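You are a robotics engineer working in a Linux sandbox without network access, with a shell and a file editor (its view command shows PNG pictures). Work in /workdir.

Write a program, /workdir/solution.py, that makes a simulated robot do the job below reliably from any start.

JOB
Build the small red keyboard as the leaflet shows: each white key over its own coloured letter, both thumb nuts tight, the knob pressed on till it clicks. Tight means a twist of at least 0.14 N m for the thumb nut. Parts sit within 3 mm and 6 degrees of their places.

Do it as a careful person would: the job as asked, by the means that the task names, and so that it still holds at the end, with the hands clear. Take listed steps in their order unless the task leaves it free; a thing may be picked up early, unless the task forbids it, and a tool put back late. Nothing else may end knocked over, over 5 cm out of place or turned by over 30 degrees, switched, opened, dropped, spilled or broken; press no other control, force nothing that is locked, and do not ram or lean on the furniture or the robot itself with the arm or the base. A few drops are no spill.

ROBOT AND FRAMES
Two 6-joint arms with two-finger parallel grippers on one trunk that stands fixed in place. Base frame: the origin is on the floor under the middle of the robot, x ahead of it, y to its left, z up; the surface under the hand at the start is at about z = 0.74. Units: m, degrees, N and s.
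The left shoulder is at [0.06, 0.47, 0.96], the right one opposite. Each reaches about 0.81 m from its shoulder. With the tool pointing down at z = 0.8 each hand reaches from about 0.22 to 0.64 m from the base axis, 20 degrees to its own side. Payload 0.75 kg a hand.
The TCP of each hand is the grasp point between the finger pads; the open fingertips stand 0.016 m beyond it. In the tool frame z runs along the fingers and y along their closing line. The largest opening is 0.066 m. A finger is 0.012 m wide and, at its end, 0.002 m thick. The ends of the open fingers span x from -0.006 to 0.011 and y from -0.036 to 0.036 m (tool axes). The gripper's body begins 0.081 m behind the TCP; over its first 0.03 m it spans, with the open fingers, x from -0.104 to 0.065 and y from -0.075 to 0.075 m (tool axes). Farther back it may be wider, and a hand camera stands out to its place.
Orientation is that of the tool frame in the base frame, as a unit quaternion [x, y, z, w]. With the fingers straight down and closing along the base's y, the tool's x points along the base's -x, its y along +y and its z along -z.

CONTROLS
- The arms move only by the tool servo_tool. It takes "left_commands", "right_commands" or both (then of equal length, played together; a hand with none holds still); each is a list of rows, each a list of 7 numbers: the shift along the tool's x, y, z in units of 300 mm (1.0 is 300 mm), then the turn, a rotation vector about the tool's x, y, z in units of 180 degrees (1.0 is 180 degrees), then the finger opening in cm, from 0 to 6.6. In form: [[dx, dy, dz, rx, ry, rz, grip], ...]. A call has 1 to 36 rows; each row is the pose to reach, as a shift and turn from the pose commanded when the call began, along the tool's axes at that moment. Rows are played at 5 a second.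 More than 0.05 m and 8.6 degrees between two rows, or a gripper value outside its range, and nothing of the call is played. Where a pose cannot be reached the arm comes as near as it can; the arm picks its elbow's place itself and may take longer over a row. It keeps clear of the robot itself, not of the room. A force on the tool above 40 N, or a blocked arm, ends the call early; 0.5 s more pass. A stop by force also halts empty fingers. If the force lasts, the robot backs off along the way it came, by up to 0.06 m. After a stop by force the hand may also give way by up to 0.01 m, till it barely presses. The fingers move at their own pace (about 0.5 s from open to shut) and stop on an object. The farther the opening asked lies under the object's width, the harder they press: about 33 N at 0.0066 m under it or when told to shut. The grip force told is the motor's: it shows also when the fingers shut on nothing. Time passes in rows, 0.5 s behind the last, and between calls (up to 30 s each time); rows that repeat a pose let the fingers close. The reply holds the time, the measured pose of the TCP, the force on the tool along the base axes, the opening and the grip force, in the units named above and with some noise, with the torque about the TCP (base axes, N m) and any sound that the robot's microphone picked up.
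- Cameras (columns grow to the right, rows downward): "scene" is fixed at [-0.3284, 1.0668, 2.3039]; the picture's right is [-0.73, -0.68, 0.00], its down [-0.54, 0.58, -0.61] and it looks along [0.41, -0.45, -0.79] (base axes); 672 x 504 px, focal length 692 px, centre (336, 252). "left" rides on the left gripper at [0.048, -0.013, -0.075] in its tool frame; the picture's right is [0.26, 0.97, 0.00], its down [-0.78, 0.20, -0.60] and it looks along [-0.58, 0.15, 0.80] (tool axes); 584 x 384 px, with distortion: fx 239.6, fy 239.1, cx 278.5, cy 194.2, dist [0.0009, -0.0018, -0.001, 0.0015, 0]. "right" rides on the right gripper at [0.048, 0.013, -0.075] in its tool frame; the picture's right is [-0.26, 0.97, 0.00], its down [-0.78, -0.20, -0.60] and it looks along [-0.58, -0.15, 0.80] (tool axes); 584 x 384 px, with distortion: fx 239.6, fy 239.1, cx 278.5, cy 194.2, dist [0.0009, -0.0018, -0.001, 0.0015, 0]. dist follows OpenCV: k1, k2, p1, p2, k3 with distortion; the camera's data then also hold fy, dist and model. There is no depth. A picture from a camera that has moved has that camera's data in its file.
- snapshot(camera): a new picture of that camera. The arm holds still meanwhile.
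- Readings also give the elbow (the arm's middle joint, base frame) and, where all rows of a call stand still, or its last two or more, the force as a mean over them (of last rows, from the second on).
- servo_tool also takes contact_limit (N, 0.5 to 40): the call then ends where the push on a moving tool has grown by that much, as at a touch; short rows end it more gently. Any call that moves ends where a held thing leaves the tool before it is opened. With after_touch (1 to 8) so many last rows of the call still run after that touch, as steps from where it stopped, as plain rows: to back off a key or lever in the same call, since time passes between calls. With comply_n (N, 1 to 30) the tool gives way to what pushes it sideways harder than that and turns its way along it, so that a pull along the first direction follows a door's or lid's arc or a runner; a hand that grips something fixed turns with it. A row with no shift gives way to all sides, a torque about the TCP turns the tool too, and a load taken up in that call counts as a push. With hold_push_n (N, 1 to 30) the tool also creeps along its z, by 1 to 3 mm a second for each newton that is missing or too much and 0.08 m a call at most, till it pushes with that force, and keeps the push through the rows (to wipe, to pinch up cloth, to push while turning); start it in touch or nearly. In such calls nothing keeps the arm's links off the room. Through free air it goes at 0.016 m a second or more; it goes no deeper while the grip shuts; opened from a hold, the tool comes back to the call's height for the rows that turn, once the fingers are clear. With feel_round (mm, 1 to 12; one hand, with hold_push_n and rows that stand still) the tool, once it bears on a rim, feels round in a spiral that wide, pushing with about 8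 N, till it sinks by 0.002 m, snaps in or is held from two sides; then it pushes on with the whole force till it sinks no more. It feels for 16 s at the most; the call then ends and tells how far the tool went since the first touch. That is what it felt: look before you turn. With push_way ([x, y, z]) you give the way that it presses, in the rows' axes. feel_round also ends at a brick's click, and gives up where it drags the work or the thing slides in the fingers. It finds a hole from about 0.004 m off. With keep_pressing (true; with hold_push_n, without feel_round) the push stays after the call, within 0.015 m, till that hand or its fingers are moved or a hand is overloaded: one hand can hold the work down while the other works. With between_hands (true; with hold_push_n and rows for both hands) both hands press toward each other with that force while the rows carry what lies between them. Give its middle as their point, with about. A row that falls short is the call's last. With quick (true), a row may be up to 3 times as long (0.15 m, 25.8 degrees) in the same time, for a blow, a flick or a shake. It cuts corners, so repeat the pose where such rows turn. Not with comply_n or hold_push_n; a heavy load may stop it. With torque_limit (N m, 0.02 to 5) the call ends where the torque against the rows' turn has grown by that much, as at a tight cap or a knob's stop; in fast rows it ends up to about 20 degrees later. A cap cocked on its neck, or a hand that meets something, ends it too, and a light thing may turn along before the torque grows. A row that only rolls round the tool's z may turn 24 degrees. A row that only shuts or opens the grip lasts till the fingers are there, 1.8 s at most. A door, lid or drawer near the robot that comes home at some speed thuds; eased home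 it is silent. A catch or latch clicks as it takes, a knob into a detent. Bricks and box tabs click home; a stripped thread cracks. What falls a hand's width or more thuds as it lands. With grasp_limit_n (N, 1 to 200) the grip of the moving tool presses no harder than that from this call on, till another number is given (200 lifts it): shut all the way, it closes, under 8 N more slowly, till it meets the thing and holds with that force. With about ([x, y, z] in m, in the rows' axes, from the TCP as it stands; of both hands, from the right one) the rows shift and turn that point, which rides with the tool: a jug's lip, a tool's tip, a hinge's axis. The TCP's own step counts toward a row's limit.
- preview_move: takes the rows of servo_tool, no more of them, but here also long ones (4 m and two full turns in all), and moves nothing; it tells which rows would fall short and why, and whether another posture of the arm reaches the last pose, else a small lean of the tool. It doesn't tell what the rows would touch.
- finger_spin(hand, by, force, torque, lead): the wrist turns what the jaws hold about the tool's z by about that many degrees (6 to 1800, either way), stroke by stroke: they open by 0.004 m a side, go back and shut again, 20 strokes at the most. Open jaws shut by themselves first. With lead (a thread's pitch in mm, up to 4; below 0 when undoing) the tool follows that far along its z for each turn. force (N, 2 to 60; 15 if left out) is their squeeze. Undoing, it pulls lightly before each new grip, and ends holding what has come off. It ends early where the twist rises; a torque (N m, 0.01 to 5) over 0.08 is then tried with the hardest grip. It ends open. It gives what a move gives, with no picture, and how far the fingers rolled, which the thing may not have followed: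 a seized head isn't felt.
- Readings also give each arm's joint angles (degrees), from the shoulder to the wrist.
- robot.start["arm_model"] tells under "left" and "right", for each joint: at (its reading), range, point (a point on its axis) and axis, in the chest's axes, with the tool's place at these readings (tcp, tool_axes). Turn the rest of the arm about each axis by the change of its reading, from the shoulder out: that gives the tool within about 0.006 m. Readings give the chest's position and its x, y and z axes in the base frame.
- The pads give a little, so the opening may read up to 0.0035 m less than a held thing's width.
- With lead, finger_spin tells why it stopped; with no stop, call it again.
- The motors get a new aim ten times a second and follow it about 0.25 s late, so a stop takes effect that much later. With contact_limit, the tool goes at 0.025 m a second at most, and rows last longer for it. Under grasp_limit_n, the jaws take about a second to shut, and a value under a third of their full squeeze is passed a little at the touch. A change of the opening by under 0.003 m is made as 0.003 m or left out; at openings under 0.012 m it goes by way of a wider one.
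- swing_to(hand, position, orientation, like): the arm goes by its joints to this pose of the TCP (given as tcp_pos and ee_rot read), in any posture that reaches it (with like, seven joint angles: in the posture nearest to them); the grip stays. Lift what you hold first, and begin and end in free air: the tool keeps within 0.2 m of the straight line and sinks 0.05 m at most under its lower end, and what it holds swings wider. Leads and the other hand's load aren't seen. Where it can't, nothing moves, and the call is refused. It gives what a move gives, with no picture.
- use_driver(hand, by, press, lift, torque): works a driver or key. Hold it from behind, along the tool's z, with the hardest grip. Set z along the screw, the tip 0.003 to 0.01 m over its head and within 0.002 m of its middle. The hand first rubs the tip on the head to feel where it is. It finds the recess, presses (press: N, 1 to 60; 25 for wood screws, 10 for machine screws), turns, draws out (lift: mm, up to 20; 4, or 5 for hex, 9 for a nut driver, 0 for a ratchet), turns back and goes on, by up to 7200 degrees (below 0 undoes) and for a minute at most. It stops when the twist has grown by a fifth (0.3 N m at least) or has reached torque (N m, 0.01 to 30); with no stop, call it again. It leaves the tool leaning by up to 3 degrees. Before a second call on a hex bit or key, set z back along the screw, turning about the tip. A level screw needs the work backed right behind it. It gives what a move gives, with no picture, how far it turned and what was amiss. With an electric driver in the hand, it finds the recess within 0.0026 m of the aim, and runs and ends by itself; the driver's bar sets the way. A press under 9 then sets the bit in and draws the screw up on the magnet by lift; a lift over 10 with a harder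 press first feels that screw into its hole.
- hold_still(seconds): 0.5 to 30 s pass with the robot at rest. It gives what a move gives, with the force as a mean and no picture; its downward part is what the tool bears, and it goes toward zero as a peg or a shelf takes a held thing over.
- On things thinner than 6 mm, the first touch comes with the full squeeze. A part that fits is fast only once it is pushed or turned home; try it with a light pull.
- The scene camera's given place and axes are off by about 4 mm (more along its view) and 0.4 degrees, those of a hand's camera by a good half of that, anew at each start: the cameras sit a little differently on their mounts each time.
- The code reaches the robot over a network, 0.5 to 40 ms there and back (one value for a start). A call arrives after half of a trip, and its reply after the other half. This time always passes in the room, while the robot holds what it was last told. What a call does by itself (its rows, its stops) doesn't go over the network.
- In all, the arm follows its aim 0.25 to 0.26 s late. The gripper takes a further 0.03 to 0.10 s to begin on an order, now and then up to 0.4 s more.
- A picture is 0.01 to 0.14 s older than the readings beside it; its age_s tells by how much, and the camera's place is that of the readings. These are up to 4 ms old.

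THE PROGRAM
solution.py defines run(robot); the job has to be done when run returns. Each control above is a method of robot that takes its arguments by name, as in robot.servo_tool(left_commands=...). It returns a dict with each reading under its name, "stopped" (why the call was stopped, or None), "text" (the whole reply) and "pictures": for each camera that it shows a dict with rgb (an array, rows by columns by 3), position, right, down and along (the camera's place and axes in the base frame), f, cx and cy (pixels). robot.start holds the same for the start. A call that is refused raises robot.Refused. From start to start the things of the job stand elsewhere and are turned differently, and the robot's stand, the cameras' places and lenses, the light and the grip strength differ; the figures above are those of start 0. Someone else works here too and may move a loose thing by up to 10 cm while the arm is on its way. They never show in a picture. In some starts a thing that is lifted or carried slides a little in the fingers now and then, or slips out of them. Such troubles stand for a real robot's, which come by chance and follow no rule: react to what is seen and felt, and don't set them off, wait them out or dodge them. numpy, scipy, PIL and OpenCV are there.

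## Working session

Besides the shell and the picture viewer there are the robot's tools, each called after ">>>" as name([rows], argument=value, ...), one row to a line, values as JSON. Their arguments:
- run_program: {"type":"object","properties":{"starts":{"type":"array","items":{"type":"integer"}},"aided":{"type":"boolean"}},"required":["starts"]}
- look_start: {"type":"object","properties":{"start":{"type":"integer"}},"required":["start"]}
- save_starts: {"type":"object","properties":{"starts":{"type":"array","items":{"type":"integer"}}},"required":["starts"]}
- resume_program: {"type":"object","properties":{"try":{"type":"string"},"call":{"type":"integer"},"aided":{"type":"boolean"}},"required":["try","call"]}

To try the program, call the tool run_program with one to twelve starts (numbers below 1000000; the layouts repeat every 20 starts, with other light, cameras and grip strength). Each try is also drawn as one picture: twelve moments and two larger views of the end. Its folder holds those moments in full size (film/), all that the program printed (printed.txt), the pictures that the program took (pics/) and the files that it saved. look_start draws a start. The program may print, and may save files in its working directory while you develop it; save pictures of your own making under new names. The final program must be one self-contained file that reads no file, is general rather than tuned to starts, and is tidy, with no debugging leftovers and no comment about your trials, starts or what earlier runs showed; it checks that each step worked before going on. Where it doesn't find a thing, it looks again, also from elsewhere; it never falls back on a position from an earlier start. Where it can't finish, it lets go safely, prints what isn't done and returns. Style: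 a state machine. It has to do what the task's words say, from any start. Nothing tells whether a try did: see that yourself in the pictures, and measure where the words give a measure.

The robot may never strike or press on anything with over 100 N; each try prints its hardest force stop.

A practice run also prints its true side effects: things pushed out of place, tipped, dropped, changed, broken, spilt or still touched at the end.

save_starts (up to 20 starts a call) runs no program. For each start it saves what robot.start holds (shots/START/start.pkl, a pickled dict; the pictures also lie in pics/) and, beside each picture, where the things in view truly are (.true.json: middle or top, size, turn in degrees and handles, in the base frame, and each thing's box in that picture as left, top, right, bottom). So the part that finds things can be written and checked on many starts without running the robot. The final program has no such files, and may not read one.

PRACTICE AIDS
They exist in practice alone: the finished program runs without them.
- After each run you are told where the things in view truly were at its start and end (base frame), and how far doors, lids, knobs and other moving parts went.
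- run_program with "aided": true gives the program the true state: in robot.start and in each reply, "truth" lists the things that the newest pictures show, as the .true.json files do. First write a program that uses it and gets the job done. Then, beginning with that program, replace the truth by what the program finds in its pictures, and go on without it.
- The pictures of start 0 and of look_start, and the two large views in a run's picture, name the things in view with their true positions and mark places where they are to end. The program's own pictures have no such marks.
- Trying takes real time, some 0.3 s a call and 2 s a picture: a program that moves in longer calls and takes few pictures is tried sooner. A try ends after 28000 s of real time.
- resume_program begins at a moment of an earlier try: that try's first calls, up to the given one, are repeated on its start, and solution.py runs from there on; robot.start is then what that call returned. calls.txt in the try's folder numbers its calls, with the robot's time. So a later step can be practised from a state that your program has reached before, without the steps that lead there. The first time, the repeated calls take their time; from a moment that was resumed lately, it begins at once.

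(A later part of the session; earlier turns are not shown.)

```bash
cd /workdir; cat src/45_search.py src/47_detect.py
```

```text
# ---------------------------------------------------------------------------
# Searching: pictures are laid flat and compared with drawings of a body.
# ---------------------------------------------------------------------------

def tone_cue(*weights):
    return lambda rgb: tone(rgb) @ weights


# For each paint: the number that sets it off from what lies round it, and by how much at the least.
CUES = {'ivory': (tone_cue(1, 0, -0.8), 0.3), 'ebony': (tone_cue(-1, -1, -0.8), 0.4), 'brass': (tone_cue(0, -1, 1), 0.3),
        'walnut': (tone_cue(0, 1, -0.45), 0.045), 'lacquer': (tone_cue(0, 1, 0), 0.2), 'board': (tone_cue(0, 1, 1), 0.2)}


def level_grid(centre, half, pitch):
    """Points on a level square round centre; rows follow x and columns y."""
    steps = np.arange(-int(half / pitch), int(half / pitch) + 1) * pitch
    return centre + np.stack(np.meshgrid(steps, steps, 0.0, indexing='ij'), -1)[:, :, 0]


def flattened(pictures, grid):
    """The colours that pictures show on a grid of points, steep and near views first, and where any shows."""
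    colours, total = np.zeros(grid.shape, np.float32), np.zeros(grid.shape[:2], np.float32)
    for picture in pictures:
        pixels, sight = picture.project(grid), grid - picture.eye
        distance = np.linalg.norm(sight, axis=-1)
        clear = picture.colours(pixels / 4, picture.clear()) > 0.9
        weight = (clear & picture.inside(pixels, 1) & (sight[..., 2] < -0.5 * distance)) * (200 / distance) ** 4
        colours += weight[..., None] * picture.colours(pixels)
        total += weight
    return colours / (total[..., None] + 1e-9), total > 0


def likeness_map(view, seen, drawing, weight):
    """For each shift of a drawing over a view: how well the two agree, from 0 to 1."""
    def slide(image, kernel):
        return cv2.matchTemplate(np.float32(image), np.float32(kernel), cv2.TM_CCORR)

    weight, view = weight / weight.sum(), view * seen
    drawing = drawing - (weight * drawing).sum()
    share = np.maximum(slide(seen, weight), 1e-3)
    view_mean, drawing_mean = slide(view, weight) / share, slide(seen, weight * drawing) / share
    joint = slide(view, weight * drawing) - share * view_mean * drawing_mean
    view_spread = slide(view * view, weight) - share * view_mean ** 2
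    drawing_spread = (weight * drawing ** 2).sum()
    return joint / np.sqrt((np.maximum(view_spread, 0) + 0.1 * drawing_spread) * drawing_spread + 1e-9)


def grown(mask, steps):
    return cv2.dilate(np.uint8(mask), cv2.getStructuringElement(cv2.MORPH_ELLIPSE, (2 * round(steps) + 1,) * 2)) > 0


def plan_view(grid, scene):
    """The paints and heights of a scene, seen from far above a grid; the paint is 0 where there is nothing."""
    eye = grid.mean((0, 1)) + 1e5 * Z
    rays = unit(grid - eye).reshape(-1, 3)
    distance, paint = cast(eye, rays, scene)[:2]
    return paint.reshape(grid.shape[:2]), (eye[2] + distance * rays[:, 2]).reshape(grid.shape[:2])


def matches(pictures, body, poses, span, pitch, known=()):
    """Slide a body, in each of some poses with a common middle, up to span mm over the level.

    Known things that are in its way or have its paint are ignored. Gives (likeness, pose) for each local best, the best first.
    """
    corners, middle, cue = apply(poses[0], body.corners), apply(poses[0], body.centre), CUES[body.paint][0]
    centre = np.r_[middle[:2], corners[:, 2].max() - body.relief]
    half = pitch * np.ceil((np.linalg.norm(corners - middle, axis=1).max() + 8) / pitch)
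    grid = level_grid(centre, half + span, pitch)
    colours, seen = flattened(pictures, grid)
    paint, height = plan_view(grid, known)
    ignored = (height > corners[:, 2].min() + 5) | (paint == PAINT_INDEX[body.paint])
    view, seen = cue(colours), seen & ~grown(ignored, 3 / pitch)
    shades = cue(PAINT_COLOURS)
    shades[0] = shades[0] if body.paint == 'board' else shades[:2].mean()
    maps = []
    for T in poses:
        paint = plan_view(level_grid(centre, half, pitch), [(body, T)])[0]
        maps.append(likeness_map(view, seen, shades[paint], grown(paint > 0, 7 / pitch)))
    best, which = np.max(maps, axis=0), np.argmax(maps, axis=0)
    peaks = np.argwhere((best == ndimage.maximum_filter(best, 2 * int(10 / pitch) + 1)) & (best > 0.2))
    found = [(best[i, j], shift(*pitch * ((i, j) - np.array(best.shape) // 2)) @ poses[which[i, j]]) for i, j in peaks]
    return sorted(found, key=lambda match: -match[0])


def turned_about_middle(body, T, angles):
    middle = apply(T, body.centre)
    return [shift(*middle) @ turn(Z, angle) @ shift(*-middle) @ T for angle in angles]


def level_guesses(pictures, thing, span, angle):
    """Where the case or a board seems to be, up to span mm and some degrees from its pose."""
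    poses = turned_about_middle(thing.body, thing.pose, np.arange(-angle, angle + 1, 4))
    return [thing.pose] + [T for _, T in matches(pictures, thing.body, poses, span, 4)[:2]]


def aim_guesses(picture, T):
    """Where a pose would seem to be if the camera were aimed somewhat otherwise than it reads."""
    return [picture.camera @ turn(X, up) @ turn(Y, across) @ inverse(picture.camera) @ T
            for up, across in product(np.arange(-7.5, 8, 2.5), repeat=2)]


def find_case(picture, guesses, scene=()):
    """The case's fit from the best of some guesses, or None."""
    fits = [fit([picture], BODIES['case'], T, stiffness(15, 3), scene, reach=12) for T in guesses]
    best = max(fits, key=lambda found: found.score * min(found.extent, 100))
    best = fit([picture], BODIES['case'], best.pose, stiffness(8, 2), scene)
    return best if best.score > 0.62 and best.extent > 60 else None


# ---------------------------------------------------------------------------
# Finding the loose parts.
# ---------------------------------------------------------------------------

ATTITUDES = [turn(Y, roll) for roll in (0, 90, -90, 180)]
LYING, LEANING, TUMBLED = stiffness([6, 6, 2], [0.7, 0.7, 5]), stiffness(6, 6), stiffness(5, 15)
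BELIEVABLE, CONVINCING, UNSEEN_MARK = 0.4, 0.72, 0.85


def best_views(pictures, body, T, count):
    """The pictures that show most of a body, and that from nearest."""
    def worth(picture):
        points = apply(T, body.points[::4])
        pixels = picture.project(points)
        showing = picture.inside(pixels) & (picture.colours(pixels[None] / 4, picture.clear())[0] > 0.5)
        return (showing / np.linalg.norm(points - picture.eye, axis=1) ** 2).sum()

    return sorted(pictures, key=worth, reverse=True)[:count]


def standing_out(pictures, body, T, scene):
    """From 0 to 1: how cleanly a body's paint parts from the ground along its outline."""
    (cue, least), own = CUES[body.paint], PAINT_INDEX[body.paint]
    shares, counts = [0.0], [1.0]
    for picture in pictures:
        corners = picture.project(apply(T, body.corners))
        step = max(1.0, picture.focal[0] / np.linalg.norm(apply(T, body.centre) - picture.eye))
        low, high = (np.clip(end, 0, picture.size - 1) for end in (corners.min(0) - 6 * step, corners.max(0) + 6 * step))
        if (high - low).min() < 8 * step:
            continue
        pixels = np.stack(np.meshgrid(*(np.arange(a, b, step) for a, b in zip(low, high))), -1)
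        _, paint, normal, owner = picture.drawn(pixels, [(body, T)] + list(scene))
        inside = ~grown((owner != 0) | (paint != own), 1) & ((normal[..., 2] > 0.5) | (body.paint != 'ivory'))
        rim = grown(owner == 0, 5) & ~grown((owner == 0) | (paint == own) | (paint == PAINT_INDEX['finger']), 1)
        if min(inside.sum(), rim.sum()) > 20:
            values = cue(picture.colours(pixels))
            inner, outer = np.median(values[inside]), np.median(values[rim])
            level = inner - 0.5 * np.clip(inner - outer, least, 2 * least)
            shares.append(max(0.0, (values[inside] > level).mean() + (values[rim] < level).mean() - 1))
            counts.append(inside.sum())
    return np.average(shares, weights=counts * np.add(shares, 0.1))


def top_tones(pictures, kind, T, points, scene):
    """For each picture: the tones at rows of points on a part's top, and which of them are in view."""
    points = apply(T, points)
    for picture in pictures:
        pixels, sight = picture.project(points), points - picture.eye
        reach = cast(picture.eye, unit(sight).reshape(-1, 3), [(BODIES[kind], T), *scene, *picture.hidden])[0]
        free = reach.reshape(pixels.shape[:2]) > np.linalg.norm(sight, axis=2) - 2
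        yield tone(picture.colours(pixels)), free & picture.inside(pixels) & (unit(sight) @ T[:3, 2] < -0.25)


def hue_agreement(pictures, kind, T, scene):
    """From 0 to 1: how well a white key's disc has its note's hue."""
    rings = [circle(0, -53.5, 20.1, 6.2, 12), circle(0, -32, 20.1, 6.2, 12)]
    contrasts = [np.median(tones[0, free[0], 1:], axis=0) - np.median(tones[1, free[1], 1:], axis=0)
                 for tones, free in top_tones(pictures, kind, T, rings, scene) if free.sum(1).min() > 4]
    if not contrasts:
        return UNSEEN_MARK
    seen, expected = np.mean(contrasts, axis=0), (tone(np.array(PAINTS[kind])) - tone(np.array(PAINTS['ivory'])))[1:]
    return np.exp(-(degrees_between(seen, expected) / 70) ** 2) * min(1, np.linalg.norm(seen) / 0.08)


def hole_agreement(pictures, kind, T, scene):
    """Up to 1: how plainly a black key shows the pin hole that tells its ends apart."""
    contrasts = []
    for tones, free in top_tones(pictures, kind, T, level_grid(np.array([0, 31.5, 20.1]), 7, 0.5), scene):
        if free[10:19, 10:19].all():
            patch = cv2.blur(tones, (4, 4))
            steps = [np.linalg.norm(patch - np.roll(patch, cells, axis), axis=2) for cells, axis in product((7, -7), (0, 1))]
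            contrasts.append(np.min(steps, axis=0)[12:17, 9:20].max())
    return min(1, 0.55 + 1.8 * max(contrasts)) if contrasts else UNSEEN_MARK


def mark_agreement(pictures, kind, T, scene):
    test = hue_agreement if kind in NOTES else hole_agreement if kind == 'black' else None
    return test(pictures, kind, T, scene) if test else 1.0


def fit_part(pictures, kind, guess, scene, prior, reach=16):
    """Fit a part in the best pictures; its score allows for its colours too."""
    body = BODIES[kind]
    pictures = best_views(pictures, body, guess, 3)
    found = fit(pictures, body, guess, prior, scene, reach)
    found.score *= (standing_out(pictures, body, found.pose, scene) * mark_agreement(pictures, kind, found.pose, scene)
                    * min(1, found.extent / 12))
    return found


def resting(kind, xy, height, turned):
    """The pose in which a part, so turned, has its middle over a point and its lowest corner at a height."""
    body = BODIES[kind]
    T = turned @ shift(*-body.centre)
    return shift(*xy, height - apply(T, body.corners)[:, 2].min()) @ T


def outlines(pictures, kind, attitude, centre, span, known, count):
    """The places on the level round a point that look most like a part, lying in some attitude, from above."""
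    upright_round = kind in ROUND and abs(attitude[2, 2]) > 0.9
    angles = range(0, 360, 360 if upright_round else 20 if kind in ROUND else 5)
    poses = [resting(kind, centre[:2], centre[2], turn(Z, angle) @ attitude) for angle in angles]
    found = []
    for likeness, T in matches(pictures, BODIES[kind], poses, span, 2, scene_of(known)):
        rough = Thing(kind, T)
        if len(found) < count and likeness > 0.3 and not any(map(rough.overlaps, found)):
            found.append(rough)
    return found


def upright(T):
    return T[2, 2] > 0.995


def lookalikes(thing, score):
    """Other poses that a part which fits so well may have: a black key's ends and a round part's sides are alike."""
    if thing.kind == 'black':
        return [(T, LYING) for T in turned_about_middle(thing.body, thing.pose, [180])]
    if thing.kind not in ROUND or (score > CONVINCING and upright(thing.pose)):
        return []
    tilts = [turn(Z, yaw) @ turn(Y, tilt) for tilt in (30, 60, 90, 120) for yaw in range(0, 360, 45)] + [turn(Y, 180)]
    return [(shift(*thing.middle) @ R @ shift(*-thing.body.centre), prior)
            for R, prior in [(np.eye(4), LYING)] + list(product(tilts, [TUMBLED]))]


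def laid_flat(thing):
    """A part's pose, turned flat onto a face if it is nearly so."""
    axes = np.vstack([thing.pose[:3, :3].T, -thing.pose[:3, :3].T])
    up = axes[axes[:, 2].argmax()]
    levelling = turned_onto(up, Z) if up[2] > 0.98 else np.eye(4)
    return shift(*thing.middle) @ levelling @ shift(*-thing.middle) @ thing.pose


def best_reading(pictures, thing, scene, doubting):
    """A part's best fit near its pose; simpler readings are preferred."""
    def worth(found):
        return found.score + 0.08 * (thing.kind in ROUND and upright(found.pose))

    def fitted(T, prior):
        first = fit_part(pictures, thing.kind, T, scene, prior)
        leaning = fit_part(pictures, thing.kind, first.pose, scene, LEANING) if prior is LYING and first.score > 0.2 else first
        return leaning if worth(leaning) > worth(first) + 0.04 else first

    best = fitted(laid_flat(thing), LYING)
    return max([best] + [fitted(*other) for other in (lookalikes(thing, best.score) if doubting else [])], key=worth)


def detect(areas, wanted, known, ground, doubted, toppled):
    """Search areas (pictures, centre, span) for some kinds of parts beside the known things."""
    found = []
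    for paint in ('ivory', 'walnut', 'brass', 'ebony'):
        kinds, options = [kind for kind in wanted if BODIES[kind].paint == paint], []
        scene = scene_of(known + found)
        for kind, (pictures, centre, span) in product(dict.fromkeys(kinds), areas):
            for attitude in ATTITUDES if toppled and kind not in ROUND else ATTITUDES[:1]:
                for rough in outlines(pictures, kind, attitude, centre, span, known + found, 4 + 2 * kinds.count(kind)):
                    under = plan_view(apply(rough.pose, rough.body.core)[None], scene)[1]
                    height = max(ground(rough.middle), np.sort(under[0])[int(0.7 * under.size)])
                    rough.pose = resting(kind, rough.middle[:2], height, pose(rough.pose))
                    if abs(height - centre[2]) < 19 and mark_agreement(pictures, kind, rough.pose, scene) > 0.4:
                        reading = best_reading(pictures, rough, scene, toppled or kind == 'black')
                        options.append((reading.score, Thing(kind, reading.pose)))
        for score, thing in sorted(options, key=lambda option: 0.1 * sum(map(option[1].overlaps, doubted)) - option[0]):
            if score > BELIEVABLE and thing.kind in kinds and not any(map(thing.overlaps, known + found)):
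                kinds.remove(thing.kind)
                found.append(thing)
    return found
```

```bash
cd /workdir; cat src/50_arm.py src/55_calibration.py
```

```text
# ---------------------------------------------------------------------------
# The arms. Their joints read off by small constant angles, which pictures of
# the case reveal, and rest short of their aim by what friction holds back.
# ---------------------------------------------------------------------------

JOINTS = [0, 1, 3, 4, 5, 6]
DOWN = turn(Y, 180)
FRICTION = np.radians([0.25, 0.52, 0.38, 0.08, 0.1, 0.28])
RUN_UP = np.radians([0.7, -1.3, -0.9, -1.7, 2.2, 2.0])
EASING = (1, 1, 0.5, 0.25, 0.12, 0.06, 0.03, 0)
FULLY_OPEN, EMPTY_GAP, HOVER, BACK_OFF = 66.0, 5.0, 35.0, 55.0
TWIST_WEIGHT = np.r_[np.ones(3), np.full(3, 200.0 ** 2)]


class Trouble(Exception):
    """A step went otherwise than planned."""


class Stopped(Trouble):
    """An arm did not get to the end of a move."""


def read_pose(axes, position):
    return pose(Rotation.from_matrix(np.array(axes, float).T).as_matrix(), 1000 * np.array(position))


def camera_of(data):
    return read_pose([data['right'], data['down'], data['along']], data['position'])


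def finger_body(gap):
    """The fingers in the tool's frame, as the hand's camera sees them."""
    def ring(corners, z, side):
        return [(x, side * (gap / 2 + y), z) for x, y in corners[::side]]

    blade = [(-31, 8), (16, 6.5), (24.5, 34), (-31, 34)], -58, [(-3.5, 0.2), (10, 0.2), (10, 2.3), (-3.5, 2.3)], 16.3
    knuckle = [(0, 8), (24, 8), (24, 31), (0, 31)], -58, [(0, 8), (25, 8), (25, 31), (0, 31)], -41
    return Body([Piece(ring(*part[:2], side), ring(*part[2:], side), 'finger', edges=None)
                 for part, side in product((blade, knuckle), (1, -1))])


class Chain:
    """An arm's kinematics."""

    def __init__(self, start, side):
        model, chest = start['arm_model'][side], read_pose(start['chest axes'], start['chest position'])
        self.zero, self.limits = (np.radians(np.array(model[key])[JOINTS]) for key in ('at', 'range'))
        self.points = apply(chest, 1000 * np.array(model['point'])[JOINTS])
        self.axes = unit(np.array(model['axis'])[JOINTS]) @ chest[:3, :3].T
        self.tool = chest @ read_pose(model['tool_axes'], model['tcp'])
        shoulder, elbow, wrist = self.points[[1, 2, 4]]
        self.shoulder, self.wrist = shoulder, apply(inverse(self.tool), wrist)
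        self.span = np.linalg.norm(elbow - shoulder) + np.linalg.norm(wrist - elbow)

    def forward(self, joints):
        """The tool's pose and its Jacobian."""
        R, at, axes, points = np.eye(3), np.zeros(3), [], []
        for axis, point, angle in zip(self.axes, self.points, joints - self.zero):
            axes.append(R @ axis)
            points.append(R @ point + at)
            R = R @ rotation(axis * angle)
            at = points[-1] - R @ point
        T = pose(R, at) @ self.tool
        return T, np.vstack([np.cross(axes, T[:3, 3] - points).T, np.transpose(axes)])

    def at(self, joints):
        return self.forward(joints)[0]

    def spare_reach(self, T):
        return self.span - np.linalg.norm(T[..., :3, :] @ np.r_[self.wrist, 1] - self.shoulder, axis=-1)

    def solve(self, T, near=None):
        """The joints for a pose of the tool, or None."""
        if near is None:
            swing = heading(apply(T, self.wrist) - self.shoulder) - heading(self.points[4] - self.shoulder)
            near = np.radians([np.degrees(self.zero[0]) + wrapped(swing) * self.axes[0, 2], 30, 60, 0, 80, 0])
            here, J = self.forward(near)
            near[5] = np.radians(heading(here[:3, :3].T @ T[:3, 0])) * (J[3:, 5] @ here[:3, 2])
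            joints = self.solve(T, near)
            return None if joints is None else np.r_[joints[:5], np.radians(wrapped(np.degrees(joints[5])))]
        joints = np.array(near)
        for _ in range(25):
            here, J = self.forward(joints)
            miss = np.r_[T[:3, 3] - here[:3, 3], cv2.Rodrigues(T[:3, :3] @ here[:3, :3].T)[0].ravel()]
            step = np.linalg.solve(J.T @ (J * TWIST_WEIGHT[:, None]) + 1e-2 * np.eye(6), J.T @ (TWIST_WEIGHT * miss))
            joints += step * min(1, 0.4 / (np.abs(step).max() + 1e-12))
            if np.abs(step).max() < 1e-4:
                return joints if np.abs(miss[:3]).max() < 0.3 else None
        return None


class Arm:
    def __init__(self, robot, side):
        self.robot, self.side = robot, side
        self.chain = Chain(robot.start, side)
        self.offsets, self.opening = np.zeros(6), FULLY_OPEN
        self.load, self.held = None, np.eye(4)
        self.read(robot.start)
        self.aim = self.joints.copy()
        self.told_mount = inverse(self.chain.at(self.joints)) @ camera_of(robot.start['pictures'][side])
        self.mount = self.told_mount

    def read(self, reply):
        """Take in a reply; the joint angles are sharpened by the more finely given pose."""
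        self.reply = reply
        joints = np.radians(np.array(self.reading('joint angles'))[JOINTS])
        here, J = self.chain.forward(joints)
        told = pose(Rotation.from_quat(self.reading('ee_rot')).as_matrix(), 1000 * np.array(self.reading('tcp_pos')))
        miss = np.r_[told[:3, 3] - here[:3, 3], rotation_vector(told @ here.T)]
        weight = stiffness(0.12, 0.05)
        self.joints = joints + np.linalg.solve(J.T @ weight @ J + np.eye(6) / np.radians(0.04) ** 2, J.T @ weight @ miss)
        self.gap = 1000 * self.reading('finger_gap')
        if self.load:
            self.load.pose = self.tool @ self.held

    def reading(self, name):
        return self.reply[f'{self.side}_{name}']

    @property
    def tool(self):
        return self.chain.at(self.joints + self.offsets)

    def posture(self, T, spare=7.0):
        """Joint readings that put the tool at T, well away from limits and singular postures; or None."""
        joints = self.chain.solve(T) if self.chain.spare_reach(T) > spare else None
        if joints is None:
            return None
        joints = joints - self.offsets
        room = np.minimum(joints - self.chain.limits[:, 0], self.chain.limits[:, 1] - joints).min()
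        return joints if room > np.radians(2) and joints[4] > np.radians(15) else None

    def reaches(self, T):
        """Whether the tool gets to a pose from above."""
        return all(self.posture(shift(z=height) @ T, 5) is not None for height in (0, HOVER))

    def rolled(self, T, degrees):
        """The pose T, turned about the tool's z so that the last joint reads so much."""
        joints = self.chain.solve(T)
        if joints is None:
            raise Trouble('a pose is out of reach')
        return self.chain.at(np.r_[joints[:5], np.radians(degrees) + self.offsets[5]])

    def line(self, first, last, pace):
        """Joint readings along a straight line between two postures, pace mm apart."""
        ends = [self.chain.at(joints)[:3, 3] for joints in (first, last)]
        change = last - first
        swing = np.abs(change[[0, 3, 5]]).sum() + abs(change[[1, 2, 4]].sum())
        count = int(max(np.linalg.norm(ends[1] - ends[0]), np.degrees(swing) * 5) / pace) + 1
        path = []
        for share in np.arange(1, count) / count:
            joints = first + share * change
            straight = self.chain.solve(pose(self.chain.at(joints), ends[0] + share * (ends[1] - ends[0])), joints)
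            path.append(joints if straight is None else straight)
        return path + [last]

    def aims_for(self, path):
        """Aims that lead a path by each joint's friction, at most a row apart; and which joints move."""
        aims, before, lean = [self.aim], self.joints, np.zeros(6)
        for joints in path:
            moving = np.abs(joints - before) > np.radians(0.1)
            lean, before = np.where(moving, np.sign(joints - before), lean), np.where(moving, joints, before)
            distance, angle = apart(self.chain.at(aims[-1]), self.chain.at(joints + lean * FRICTION))
            aims += list(np.linspace(aims[-1], joints + lean * FRICTION, int(max(distance / 44, angle / 7.8)) + 2)[1:])
        return aims[1:], lean != 0

    def follow(self, path, learn=1.0, **options):
        """Play a path of joint readings; learn is the share of the final miss that later moves allow for."""
        aims, moved = self.aims_for(path)
        while aims:
            origin, rows = inverse(self.chain.at(self.aim)), []
            while aims and len(rows) < 19:
                self.aim = aims.pop(0)
                twist = to_twist(origin @ self.chain.at(self.aim))
                rows.append([*map(float, twist[:3] / 300), *map(float, twist[3:] / np.pi), self.opening / 10])
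            if not self.play(rows + rows[-1:], **options):
                raise Stopped(f'the {self.side} arm was stopped: {self.reply["stopped"] or "out of reach"}')
        self.aim = self.aim + learn * moved * (self.joints - path[-1])

    def play(self, rows, **options):
        """One servo call; tells whether it ran to its end."""
        self.read(self.robot.servo_tool(**{f'{self.side}_commands': rows}, **options))
        short = self.reply['stopped'] or any('out of reach' in key for key in self.reply)
        self.aim = self.joints if short else self.aim
        if self.load and self.gap < EMPTY_GAP:
            raise Trouble('the part has slipped from the fingers')
        return not short

    def joints_for(self, T):
        joints = self.posture(T, spare=2.0)
        if joints is None:
            raise Trouble('a pose is out of reach')
        return joints

    def move(self, *poses, pace=32.0, learn=1.0, **options):
        path = [self.joints]
        for T in poses:
            path += self.line(path[-1], self.joints_for(T), pace)
        self.follow(path[1:], learn, **options)

    def off(self, T, guides):
        """How far sideways the worst of some points of the tool's frame is from where T has it."""
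        return np.linalg.norm((apply(self.tool, guides) - apply(T, guides))[:, :2], axis=1).max()

    def settle(self, T, guides, tolerance):
        """Ease down to a pose, always the same way, until the joints' scatter leaves the guides within tolerance."""
        joints = self.joints_for(T)
        for attempt in range(14):
            self.follow([joints + share * RUN_UP for share in EASING], learn=0.4 + 0.4 / (1 + attempt))
            if self.off(T, guides) < tolerance * (1 + attempt / 10) and abs(self.tool[2, 3] - T[2, 3]) < 1.5:
                return
        raise Trouble('the hand does not come to rest where it should')

    def relax(self):
        """Aim at where the joints are, so that they do not creep on when the arm is shaken."""
        self.follow([self.joints], learn=0)

    def roll(self, degrees, step, **options):
        """Turn the last joint alone, clockwise seen from above; tells whether it went all the way."""
        turns = np.linspace(0, degrees, int(abs(degrees) / step) + 2)[1:]
        rows = [[0.0] * 5 + [float(angle / 180), self.opening / 10] for angle in turns]
        self.aim = self.aim - np.radians(degrees) * np.eye(6)[5]
        return self.play(rows + rows[-1:], **options)

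    def roll_to(self, degrees):
        if abs(np.degrees(self.joints[5]) - degrees) > 5:
            self.roll(np.degrees(self.joints[5]) - degrees, 23)

    def push(self, force):
        """Press along the tool's z; tells whether something snapped in."""
        self.play([[0.0] * 6 + [self.opening / 10]] * 15, hold_push_n=force)
        self.aim = self.joints
        return any(sound in str(self.reply.get('heard')) for sound in ('snap', 'click'))

    def grip(self, opening, **options):
        self.opening = float(np.clip(opening, 0, FULLY_OPEN))
        self.play([[0.0] * 6 + [self.opening / 10]] * 3, **options)

    def look(self):
        self.read(self.robot.hold_still(seconds=0.5))
        picture = Picture(self.robot.snapshot(camera=self.side)['pictures'][self.side], np.eye(4))
        picture.arm, picture.joints, picture.fingers = self, self.joints, finger_body(self.gap)
        return self.placed(picture)

    def placed(self, picture):
        """Give a picture the place that the present calibration puts it at."""
        picture.tool = self.chain.at(picture.joints + self.offsets)
        picture.camera, picture.hidden = picture.tool @ self.mount, [(picture.fingers, picture.tool)]
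        return picture

    def viewpoint(self, target, yaw, tilt, distance):
        """The tool's pose that shows a point in the part of the picture that the fingers leave free."""
        R = turn(Z, yaw) @ turn(Y, tilt) @ DOWN
        return shift(*target) @ R @ shift(*-apply(self.mount, distance * unit(np.array([0, -0.3, 1]))))


class Sighting:
    """A thing's pose as one picture shows it."""

    def __init__(self, picture, thing, found):
        self.picture, self.thing, self.seen = picture, thing, inverse(picture.camera) @ found.pose
        floor = stiffness(0.15, 0.12) if thing.kind == 'case' else stiffness([0.4, 0.4, 1], 0.5)
        self.information = np.linalg.inv(np.linalg.inv(found.information + stiffness(50, 20)) + np.linalg.inv(floor))
        self.root, self.misfit = np.linalg.cholesky(self.information).T, 0.0


def calibrate(arms, sightings):
    """Fit the arms' joint offsets, their cameras' seats and the sighted things' poses; gives the sightings that agree."""
    usual = np.tile(np.r_[np.radians([1.5, 0.5, 0.7, 3, 3, 4]), [2.0] * 3, np.radians([0.25] * 3)], len(arms))
    groups = {}
    for sighting in sightings:
        groups.setdefault(sighting.thing, []).append(sighting)
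    origins = {thing: levelled(thing.pose) if thing.kind in ('case', 'board') else thing.pose for thing in groups}
    priors = {thing: stiffness([200, 200, 0.5], [0.05, 0.05, 60]) if thing.kind in ('case', 'board')
              else stiffness(50, 20) for thing in groups}

    def misfits(x):
        for arm, own in zip(arms, x.reshape(-1, 12)):
            arm.offsets, arm.mount = own[:6], arm.told_mount @ from_twist(own[6:])
        for picture in {sighting.picture for sighting in sightings}:
            picture.arm.placed(picture)
        rows = [x / usual]
        for thing, group in groups.items():
            twists = [to_twist(inverse(origins[thing]) @ one.picture.camera @ one.seen) for one in group]
            mean = np.linalg.solve(priors[thing] + sum(one.information for one in group),
                                   sum(one.information @ twist for one, twist in zip(group, twists)))
            thing.pose = origins[thing] @ from_twist(mean)
            rows.append(np.sqrt(priors[thing]) @ mean)
            for one, twist in zip(group, twists):
                rows.append(one.root @ (twist - mean))
                one.misfit = np.linalg.norm(rows[-1])
        return np.concatenate(rows)

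    known = np.ravel([np.r_[arm.offsets, to_twist(inverse(arm.told_mount) @ arm.mount)] for arm in arms])
    misfits(least_squares(misfits, known, x_scale=usual, loss='soft_l1', f_scale=2, ftol=1e-4, max_nfev=50).x)
    worst = max(sighting.misfit for sighting in sightings)
    if worst > 7 and len(sightings) > 3:
        return calibrate(arms, [sighting for sighting in sightings if sighting.misfit < max(7, 0.7 * worst)])
    return sightings
```

```bash
cd /workdir; cat src/60_bench.py src/70_planner.py
```

```text
# ---------------------------------------------------------------------------
# The bench: what is known to lie where, and how the hands get about over it.
# ---------------------------------------------------------------------------

TIP = np.array([0, 0, 16.0])
PALM = np.array([(x, y, z) for x in np.linspace(-104, 65, 8) for y in np.linspace(-75, 75, 7) for z in (-81,)]
                + rectangle(-104, 65, -75, 75, -110) + rectangle(-104, 65, -75, 75, -140) + rectangle(25, 65, -35, 35, -60))
KIT = Counter(NOTES + ('black',) * 5 + ('rail', 'nut', 'nut', 'knob'))

# Views: a point in the case's frame, the hand's yaw and tilt, and the camera's distance.
CASE_VIEWS = {
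    'left': [((0, -20), 0, 5, 260), ((0, -20), 30, 15, 230), ((-20, 0), 65, 20, 200), ((0, -20), 0, 30, 190),
             ((0, -20), -20, -20, 190), ((20, 0), -80, -10, 200), ((0, 0), -60, 30, 190), ((-50, -40), 0, 0, 160),
             ((50, -40), 0, 0, 160)],
    'right': [((40, -20), 60, -20, 340), ((40, -20), 100, -20, 320), ((70, -30), 70, -40, 260), ((70, -30), 20, -10, 340)]}
SIDE_POINTS = np.array([(200, -70), (200, 60), (315, 70), (430, 60), (430, -70), (315, -70)])
ROLLED_VIEWS = [((300, 10), *wish) for wish in ((-60, 25, 200), (70, -20, 190), (150, 10, 200), (0, -20, 160))]


class Bench:
    def __init__(self, robot):
        self.left, self.right = self.arms = Arm(robot, 'left'), Arm(robot, 'right')
        self.case = Thing('case', shift(420, self.left.tool[1, 3], TABLE) @ turn(Z, -90))
        self.things, self.boards, self.sightings, self.doubted = [], [], [], []

    @property
    def loose(self):
        return [thing for thing in self.things if thing.seat is None]

    def other(self, arm):
        return self.right if arm is self.left else self.left

    def scene(self, without=None):
        return scene_of(thing for thing in self.things + [self.case] if thing is not without)

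    def place_case(self, T):
        self.case.pose = T
        for thing in self.things:
            thing.pose = thing.pose if thing.seat is None else T @ thing.seat

    def on_boards(self, points):
        inside = np.zeros(points.shape[:-1], bool)
        for board in self.boards:
            inside |= (np.abs(apply(inverse(board.pose), points)[..., :2]) < board.body.high[:2]).all(-1)
        return inside

    def on_case(self, thing):
        return (np.abs(apply(inverse(self.case.pose), thing.middle)[:2]) < self.case.body.high[:2]).all()

    def ground(self, point):
        return TABLE + BOARD * (self.on_boards(point) or not self.boards)

    # Getting about

    def overreach(self, poses):
        """How far the palm gets into the room behind the kit, where the leaflet leans."""
        points = apply_each(poses.reshape(-1, 4, 4), PALM)
        return (points[..., 0] - self.case.pose[0, 3] - 120 - 0.3 * (points[..., 2] - TABLE)).max(1).clip(0)

    def lacking_height(self, arm, T):
        """How far the hand at T, with its load, is under the height at which it clears everything."""
        points = np.vstack([PALM, TIP] + ([apply(arm.held, arm.load.body.corners)] if arm.load else []))
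        highest = max(thing.top for thing in self.things + [self.case] if thing not in (self.left.load, self.right.load))
        return highest + 30 - apply(T, points)[:, 2].min()

    def raised(self, arm, T, height):
        """A pose so much higher, drawn in as far as the arm's reach asks."""
        T = shift(z=max(0.0, height)) @ T
        return shift(*unit(T[:3, 3] - arm.chain.shoulder) * min(0.0, 1.2 * (arm.chain.spare_reach(T) - 6))) @ T

    def rise(self, arm):
        if self.lacking_height(arm, arm.tool) > 10:
            arm.move(self.raised(arm, arm.tool, self.lacking_height(arm, arm.tool) + 3), pace=12)

    def park(self, arm):
        side = np.sign(arm.chain.shoulder[1])
        if side * arm.tool[1, 3] < 380:
            self.cross(arm, shift(340, 430 * side, 950) @ DOWN)

    def cross(self, arm, T):
        """Go up, over everything, and down to a pose."""
        self.rise(arm)
        halfway = pose(between(arm.tool, T, 0.5), T[:3, 3]) if arm.tool[:3, 2] @ T[:3, 2] < 0.9 else T
        height = max(self.lacking_height(arm, T), self.lacking_height(arm, halfway))
        arm.move(self.raised(arm, T, height), pace=24 if arm.load else 32)
        if height > 2:
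            arm.move(T, pace=12)

    def travel(self, arm, T):
        """Go to a pose, with the other arm out of the way."""
        if abs(T[1, 3] - self.other(arm).tool[1, 3]) < 450:
            self.park(self.other(arm))
        self.cross(arm, T)

    # Looking

    def view(self, arm, target, yaw=0.0, tilt=0.0, distance=180.0):
        """The viewpoint on a target that is nearest to the wished one and safe to reach; or None."""
        changes = product(range(-180, 180, 20), range(-50, 31, 10), (1, 1.25, 1.5))
        for more_yaw, more_tilt, farther in sorted(changes, key=lambda c: abs(c[0]) / 30 + abs(c[1]) / 10 + 6 * c[2]):
            T = arm.viewpoint(target, yaw + more_yaw, tilt + more_tilt, distance * farther)
            if (-50 < tilt + more_tilt < 35 and arm.chain.spare_reach(T) > 7 and self.lacking_height(arm, T) < 10
                    and not self.overreach(T) and arm.posture(T) is not None):
                return T
        return None

    def look_at(self, arm, target, *wish):
        """A picture of a target; from where the hand is, if it can get to no better place."""
        T = self.view(arm, target, *wish)
        if T is not None:
            self.travel(arm, T)
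        return arm.look()

    def tour(self, arm, views):
        for point, *wish in views:
            yield self.look_at(arm, apply(self.case.pose, (*point, 18)), *wish)

    def nearest_arm(self, point):
        return min(self.arms, key=lambda arm: np.linalg.norm(arm.chain.shoulder - point))

    def sight_case(self, picture):
        """Search a picture for the case, and let what is found improve the calibration."""
        first = not self.sightings
        found = None if first else find_case(picture, [self.case.pose])
        found = found or find_case(picture, level_guesses([picture], self.case, *((200, 32) if first else (60, 8))))
        found = found or find_case(picture, aim_guesses(picture, self.case.pose))
        if found:
            self.case.pose = found.pose if first else self.case.pose
            self.sightings = calibrate(self.arms, self.sightings + [Sighting(picture, self.case, found)])

    def sight_keys(self, areas):
        """Let the white keys, which lie far from the case, improve the calibration."""
        pictures = [picture for area in areas for picture in area[0]]
        keys, sightings = detect(areas, NOTES, [self.case], self.ground, [], False), []
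        for key in keys:
            others = scene_of(thing for thing in keys + [self.case] if thing is not key)
            for picture in best_views(pictures, key.body, key.pose, 7):
                found = fit([picture], key.body, key.pose, stiffness(6, 2), others, 14)
                sightings += [Sighting(picture, key, found)] * int(found.score > 0.7 and found.extent > 45)
        calibrate(self.arms, self.sightings + sightings)
        for picture in pictures:
            picture.arm.placed(picture)

    def side_areas(self, yaw):
        """Pictures of the table on both sides of the case."""
        areas = []
        for arm, side in zip(self.arms, (-1, 1)):
            views = [(point, yaw, 10, 220) for point in SIDE_POINTS * (side, 1)] + ROLLED_VIEWS * (side > 0)
            areas.append((list(self.tour(arm, views)), apply(self.case.pose, (320 * side, 0, BOARD)), 220))
        return areas

    def area_round(self, point, yaw):
        """Pictures of the surroundings of a point."""
        arm, centre = self.nearest_arm(point), np.r_[point[:2], TABLE + BOARD]
        return [self.look_at(arm, centre + (x, y, 10), yaw + more, 10, 220)
                for x, y, more in ((-50, 0, 0), (40, 60, 30), (40, -60, -30))], centre, 150

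    def find_boards(self, areas):
        boards = []
        for pictures, centre, _ in areas:
            board = Thing('board', levelled(pose(self.case.pose, centre)))
            fits = [fit(pictures, board.body, T, stiffness([10, 10, 1], [0.3, 0.3, 3]), self.scene(), 12)
                    for T in level_guesses(pictures, board, 100, 28)]
            best = max(fits, key=lambda found: found.score)
            boards += [Thing('board', levelled(best.pose))] * int(best.score > 0.4)
        self.boards = max(boards, self.boards, key=len)

    def take_stock(self, areas, toppled):
        """Add the parts that the areas show to those that are known."""
        missing = list((KIT - Counter(thing.kind for thing in self.things)).elements())
        self.things += detect(areas, missing, self.things + [self.case], self.ground, self.doubted, toppled)

    def revise(self, pictures, centre, span):
        """Refit the loose parts round a point, and forget those that are not where they were."""
        for thing in [thing for thing in self.loose if np.linalg.norm(thing.middle - centre) < span]:
            found = best_reading(pictures, thing, self.scene(thing), False)
            if found.score > BELIEVABLE:
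                thing.pose = found.pose
            elif found.extent > 12:
                self.things.remove(thing)

    def follow_case(self, picture):
        """Refit the case, with what is built into it, in a near picture; tells whether it is where it was."""
        built = [piece.moved(thing.seat) for thing in self.things if thing.seat is not None for piece in thing.body.pieces]
        found = fit([picture], Body(self.case.body.pieces + built), levelled(self.case.pose),
                    stiffness([2, 2, 1], [0.05, 0.05, 0.7]), scene_of(self.loose), 8)
        if found.score > 0.55:
            self.place_case(found.pose)
        return found.score > 0.55

    def find_case_again(self):
        for view in CASE_VIEWS['left'][:3]:
            picture, = self.tour(self.left, [view])
            found = find_case(picture, level_guesses([picture], self.case, 120, 32), self.scene(self.case))
            if found:
                return self.place_case(levelled(found.pose))
        raise Trouble('the case is not to be seen')


# ---------------------------------------------------------------------------
# Planning: how to grip a part, and where to set it down to grip it anew.
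# ---------------------------------------------------------------------------

def hand_points(opening):
    """Points on the fingers and the palm in the tool's frame, and the room that each needs round it."""
    fingers = [(x, side * (opening / 2 + y), 16 - 74 * share)
               for share in (0, 0.07, 0.15, 0.25, 0.4, 0.6, 1) for side in (1, -1)
               for x in np.linspace(-6 - 25 * share, 11 + 13 * share, 4) for y in (0, 2 + 31 * share)]
    return np.vstack([fingers, PALM]), np.r_[np.zeros(len(fingers)), np.full(len(PALM), 7.0)]


class Grasp:
    """The tool's pose in a part's frame. With a fitting grasp the part can go to its seat."""

    def __init__(self, tips, width, slack, cost, fitting):
        self.tool, self.width, self.opening = tips @ DOWN @ shift(*-TIP), width, width + 2 * slack
        self.cost, self.fitting = cost + (7 - slack) / 6, fitting

    def clear_of(self, other):
        """Whether two hands can have these grasps at the same time."""
        hands = [apply(grasp.tool, hand_points(opening)[0]) for grasp, opening in ((self, self.width), (other, other.opening))]
        return cdist(*hands).min() > 15


def long_grasps(kind, depth, balance, sections):
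    """Grasps across sections (y, left, right, height) of a part with its weight at y = balance.

    The rail's place in the fingers can be told only with the camera over one of its holes.
    """
    for section, side, pitch, flip, slack in product(sections, range(0, 360, 90), range(-30, 31, 15), (90, -90), (7, 4)):
        y, left, right, height = section
        fitting = side == pitch == 0 and height > BODIES[kind].high[2] - 1 and (kind != 'rail' or y * np.sign(flip) < -60)
        width, thickness = (height, right - left) if side % 180 else (right - left, height)
        tips_height = max(thickness - depth, 3.5) + abs(pitch) / 10
        tips = (shift((left + right) / 2, y, height / 2) @ turn(Y, side) @ shift(z=tips_height - thickness / 2)
                @ turn(X, pitch) @ turn(Z, flip))
        grasp = Grasp(tips, width, slack, abs(y - balance) / 50 + abs(pitch) / 40, fitting)
        if apply(inverse(grasp.tool), BODIES[kind].corners)[:, 2].min() > -55:
            yield grasp


def round_grasps(middle, width):
    for pitch, slack in product(range(-165, 181, 15), (7, 4)):
        yield Grasp(shift(z=middle) @ turn(X, pitch) @ shift(z=-4) @ turn(Z, 90), width, slack, abs(pitch) / 90, pitch == 0)


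GRASPS = {
    'black': list(long_grasps('black', 14.5, -8, [(y, -5.7, 5.7, 31) for y in (-24, -8, 6)] + [(30, -5.7, 5.7, 20)])),
    'rail': list(long_grasps('rail', 10, 0, [(y, -10.8, 10.8, 14) for y in (-65, -20, 20, 65)])),
    'nut': list(round_grasps(8, 22.5)), 'knob': list(round_grasps(11, 20)),
    **{note: list(long_grasps(note, 7, -20, [(y, -HEAD, HEAD, 20) for y in (-52, -30)]
                              + [(y, *TAILS[note], 20) for y in (3, 25, 48)])) for note in NOTES}}


def symmetries(kind):
    return np.array([turn(Z, yaw) for yaw in range(0, 360, 15 if kind in ROUND else 180 if kind == 'rail' else 360)])


class Relief:
    """How much level room there is beside some things, at any height."""

    SIZE = np.array([700, 1500])

    def __init__(self, centre, scene):
        self.origin = centre[:2] - self.SIZE / 2
        self.heights = np.full(self.SIZE, TABLE, np.float32)
        solids = [apply(T, piece.corners) for body, T in scene for piece in body.pieces if piece.edges != 'top']
        for corners in sorted(solids, key=lambda corners: corners[:, 2].max()):
            outline = cv2.convexHull(np.int32((corners[:, :2] - self.origin).round())[:, ::-1].copy())
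            cv2.fillConvexPoly(self.heights, outline, 2.0 * round(corners[:, 2].max() / 2))
        self.levels = np.unique(self.heights)
        self.maps = np.array([np.clip(self.distance(self.heights < level) - self.distance(self.heights >= level), -60, 60)
                              for level in np.r_[self.levels, np.inf]], np.float16)

    @staticmethod
    def distance(mask):
        return cv2.distanceTransform(np.uint8(mask), cv2.DIST_L2, 5)

    def cells(self, points):
        return tuple(np.moveaxis(np.clip((points[..., :2] - self.origin).round(), 0, self.SIZE - 1).astype(int), -1, 0))

    def room(self, points, under):
        """From each point to the nearest thing that comes up to so far under it; negative inside."""
        return self.maps[(np.searchsorted(self.levels, points[..., 2] - under), *self.cells(points))].astype(float)

    def highest(self, point, radius):
        return self.heights[self.cells(level_grid(point, radius, 1))].max()


class Plan:
    """Which arm grips a part how, and where it brings it: to its seat if rest is None.

    At its rest the part is set down, or else taken over by the other hand with the onward plan.
    """

    def __init__(self, cost, arm, grasp, symmetry=np.eye(4), rest=None, onward=None):
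        self.cost, self.arm, self.grasp, self.symmetry, self.rest, self.onward = cost, arm, grasp, symmetry, rest, onward


class Planner:
    REGRIP_COST, MEETING_POINT = 3.0, (350, 0, 930)

    def __init__(self, bench, thing, seat, failed):
        self.bench, self.thing, self.seat, self.failed = bench, thing, seat, failed
        self.grasps, self.turns = GRASPS[thing.kind], symmetries(thing.kind)
        self.relief = Relief(bench.case.middle, bench.scene(thing) + scene_of(bench.boards))
        self.toppled = thing.pose[2, 2] < 0.7

    def strain(self, arm, tools):
        """The cost of some poses for an arm: near its full stretch, near the leaflet, or with the wrist wound up."""
        spare = arm.chain.spare_reach(shift(z=HOVER) @ tools)
        wound = 1 - (tools[:, :2, 0] * unit(arm.chain.shoulder[:2] - tools[:, :2, 3])).sum(1)
        cost = 2 * (1 - spare / 40).clip(0) ** 2 + 0.25 * wound ** 2 + self.bench.overreach(tools) / 8
        return np.where(spare > 7, cost, np.inf)

    def costs(self, arm, grasp, poses, least_room):
        """The cost of having the hand at a grasp, for each of some poses of the part."""
        tools = poses @ grasp.tool
        costs = np.where((tools[:, 2, 2] < -0.45) & (np.abs(tools[:, 2, 1]) < 0.6), 4 * np.abs(tools[:, 2, 1]), np.inf)
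        chosen = np.isfinite(costs) & (arm.chain.spare_reach(tools) > 7)
        points, needs = hand_points(grasp.opening) if chosen.any() else (np.zeros((1, 3)), 0)
        room = (self.relief.room(apply_each(tools[chosen], points), 1.5 + needs) - 1.5 * needs).min(1)
        crowding = np.where(room > least_room, 2 * (1 - room / 6).clip(0) ** 2, np.inf)
        costs[chosen] += grasp.cost + 1.5 * self.failed.count(grasp) + crowding + self.strain(arm, tools[chosen])
        return np.where(chosen, costs, np.inf)

    def picks(self, arms, grasps):
        """The ways to pick the part up, the cheapest first."""
        poses = self.thing.pose @ self.turns
        plans = [Plan(cost, arm, grasp, symmetry) for arm, grasp in product(arms, grasps)
                 for cost, symmetry in zip(self.costs(arm, grasp, poses, -3), self.turns) if np.isfinite(cost)]
        return (plan for plan in sorted(plans, key=lambda plan: plan.cost)
                if plan.arm.reaches(self.thing.pose @ plan.symmetry @ plan.grasp.tool))

    def fitting(self):
        """The grasps with which the left arm can bring the part to its seat, and what that costs."""
        left, grasps = self.bench.left, [grasp for grasp in self.grasps if grasp.fitting]
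        if self.thing.kind in ROUND:
            return dict.fromkeys(grasps, 0.0)
        tools = {grasp: self.bench.case.pose @ shift(z=10) @ self.seat @ grasp.tool for grasp in grasps}
        return {grasp: self.strain(left, T[None])[0] for grasp, T in tools.items() if left.reaches(T)}

    def free_poses(self, attitude):
        """The poses, so turned, in which the part has level and known ground under it and room round it."""
        bench, body, kind = self.bench, self.thing.body, self.thing.kind
        centre = np.r_[bench.case.middle[0] - 40, 0 if self.toppled and kind not in ROUND else 0.5 * self.thing.middle[1].clip(0), TABLE]
        spots = level_grid(centre, 240, 10).reshape(-1, 3)
        known = np.vstack([apply(thing.pose, thing.body.corners) for thing in bench.boards + [bench.case]])
        bounds = ConvexHull(known[:, :2]).equations
        spots = spots[((spots[:, :2] @ bounds[:, :2].T + bounds[:, 2]).max(1) < -15) & (spots[:, 0] < bench.case.middle[0] + 70)]
        spots[:, 2] += BOARD * bench.on_boards(spots)
        spots = spots[self.relief.room(spots, -2) > 12]
        poses = []
        for yaw in range(0, 360, 15):
            T = resting(kind, (0, 0), 0, turn(Z, yaw) @ attitude)
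            outline = apply(T, body.points[::3]) * (1, 1, 0)
            foot = spots[:, None] + 0.7 * outline[::3]
            level = (bench.on_boards(foot) == (spots[:, 2:] > TABLE)).all(1)
            room = self.relief.room(spots[:, None] + outline, -2).min(1)
            poses += [(shift(*spot) @ T, (1 - gap / 16).clip(0) ** 2) for spot, gap in zip(spots[level], room[level]) if gap > 4]
        return np.array([T for T, _ in poses]).reshape(-1, 4, 4), np.array([cost for _, cost in poses])

    @cached_property
    def rests(self):
        """For each attitude to set the part down in: the poses, and what it costs to go on from there.

        A round part rights itself from a lean, and is turned over by way of lying on its side.
        """
        kind, (poses, costs) = self.thing.kind, self.free_poses(np.eye(4))
        onward = [cost + self.costs(self.bench.left, grasp, poses, 1) for grasp, cost in self.fitting().items()]
        costs = costs + np.min(onward + [np.full(len(poses), np.inf)], axis=0)
        best = np.argsort(costs)[:min(1200, np.isfinite(costs).sum())]
        rests = [(poses[best], costs[best])]
        if kind in ROUND:
            rests += [(poses[best] @ resting(kind, (0, 0), 0, turn(X, lean)), costs[best] + abs(lean) / 12)
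                      for lean in (20, -20, 40, -40)]
        if kind in ROUND and self.thing.pose[2, 2] < -0.3:
            poses, costs = self.free_poses(turn(X, 90))
            onward = [self.costs(arm, grasp, poses, 4) for arm, grasp in product(self.bench.arms, self.grasps)
                      if -0.9 < grasp.tool[2, 2] < -0.7 and grasp.tool[1, 2] < 0 and grasp.opening > grasp.width + 10]
            rests.append((poses, costs + np.min(onward, axis=0) + 2 * self.REGRIP_COST))
        return rests

    def with_rest(self, plan):
        """A pick, with the best place to set the part down from it; or None."""
        options = []
        for poses, onward in self.rests:
            way = np.linalg.norm(poses[:, :3, 3] - self.thing.middle, axis=1)
            costs = onward + self.costs(plan.arm, plan.grasp, poses, 1) + way / 400
            options += [(costs[i], poses[i]) for i in np.argsort(costs)[:6] if np.isfinite(costs[i])]
        for cost, rest in sorted(options, key=lambda option: option[0]):
            if plan.arm.reaches(rest @ plan.grasp.tool):
                return Plan(plan.cost + cost + self.REGRIP_COST, plan.arm, plan.grasp, plan.symmetry, rest)
        return None

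    def meeting(self, giving, taking):
        """A cost, and the pose in the air at which a part is most easily passed from one hand to the other."""
        across = giving.grasp.tool[:3, 2] - taking.grasp.tool[:3, 2]
        facing, options = turned_onto(across, np.sign(taking.arm.chain.shoulder[1]) * Y), [(np.inf, None)]
        for roll in range(0, 360, 20):
            T = shift(*self.MEETING_POINT) @ turn(Y, roll) @ facing @ shift(*-self.thing.body.centre)
            tools = [(plan.arm, T @ plan.grasp.tool @ shift(z=-back)) for plan in (giving, taking) for back in (0, BACK_OFF)]
            postures = [arm.posture(tool, 20) if tool[2, 2] < 0.1 else None for arm, tool in tools]
            if all(joints is not None for joints in postures):
                options.append((sum(0.1 * joints[3] ** 2 + 0.05 * joints[5] ** 2 + 0.2 / joints[4] for joints in postures), T))
        return min(options, key=lambda option: option[0])

    def hand_overs(self, picks):
        """Plans in which the other hand takes a toppled part by its top and sets it down upright."""
        from_top = [grasp for grasp in self.grasps if grasp.tool[2, 2] < -0.99 and grasp.opening > grasp.width + 10]
        takings = list(filter(None, (self.with_rest(Plan(0, arm, grasp)) for arm, grasp in product(self.bench.arms, from_top))))
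        pairs = [(giving, taking) for giving, taking in product(picks, takings)
                 if giving.arm is not taking.arm and giving.grasp.clear_of(taking.grasp)]
        for giving, taking in sorted(pairs, key=lambda pair: pair[0].cost + pair[1].cost)[:16]:
            cost, meeting = self.meeting(giving, taking)
            if meeting is not None:
                yield Plan(giving.cost + taking.cost + cost, giving.arm, giving.grasp, giving.symmetry, meeting, taking)

    def best(self):
        """The cheapest plan, or None."""
        fitting, plans = self.fitting(), []
        for plan in self.picks([self.bench.left], fitting):
            plans.append(Plan(plan.cost + fitting[plan.grasp], plan.arm, plan.grasp, plan.symmetry))
        if min([plan.cost for plan in plans], default=np.inf) > self.REGRIP_COST + 1:
            cheapest = {}
            for plan in self.picks(self.bench.arms, self.grasps):
                cheapest.setdefault((plan.arm, plan.grasp), plan)
            picks = list(cheapest.values())[:50]
            plans += filter(None, map(self.with_rest, picks))
            if not plans and self.thing.kind not in ROUND:
                plans += self.hand_overs(picks)
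        return min(plans, key=lambda plan: plan.cost, default=None)
```

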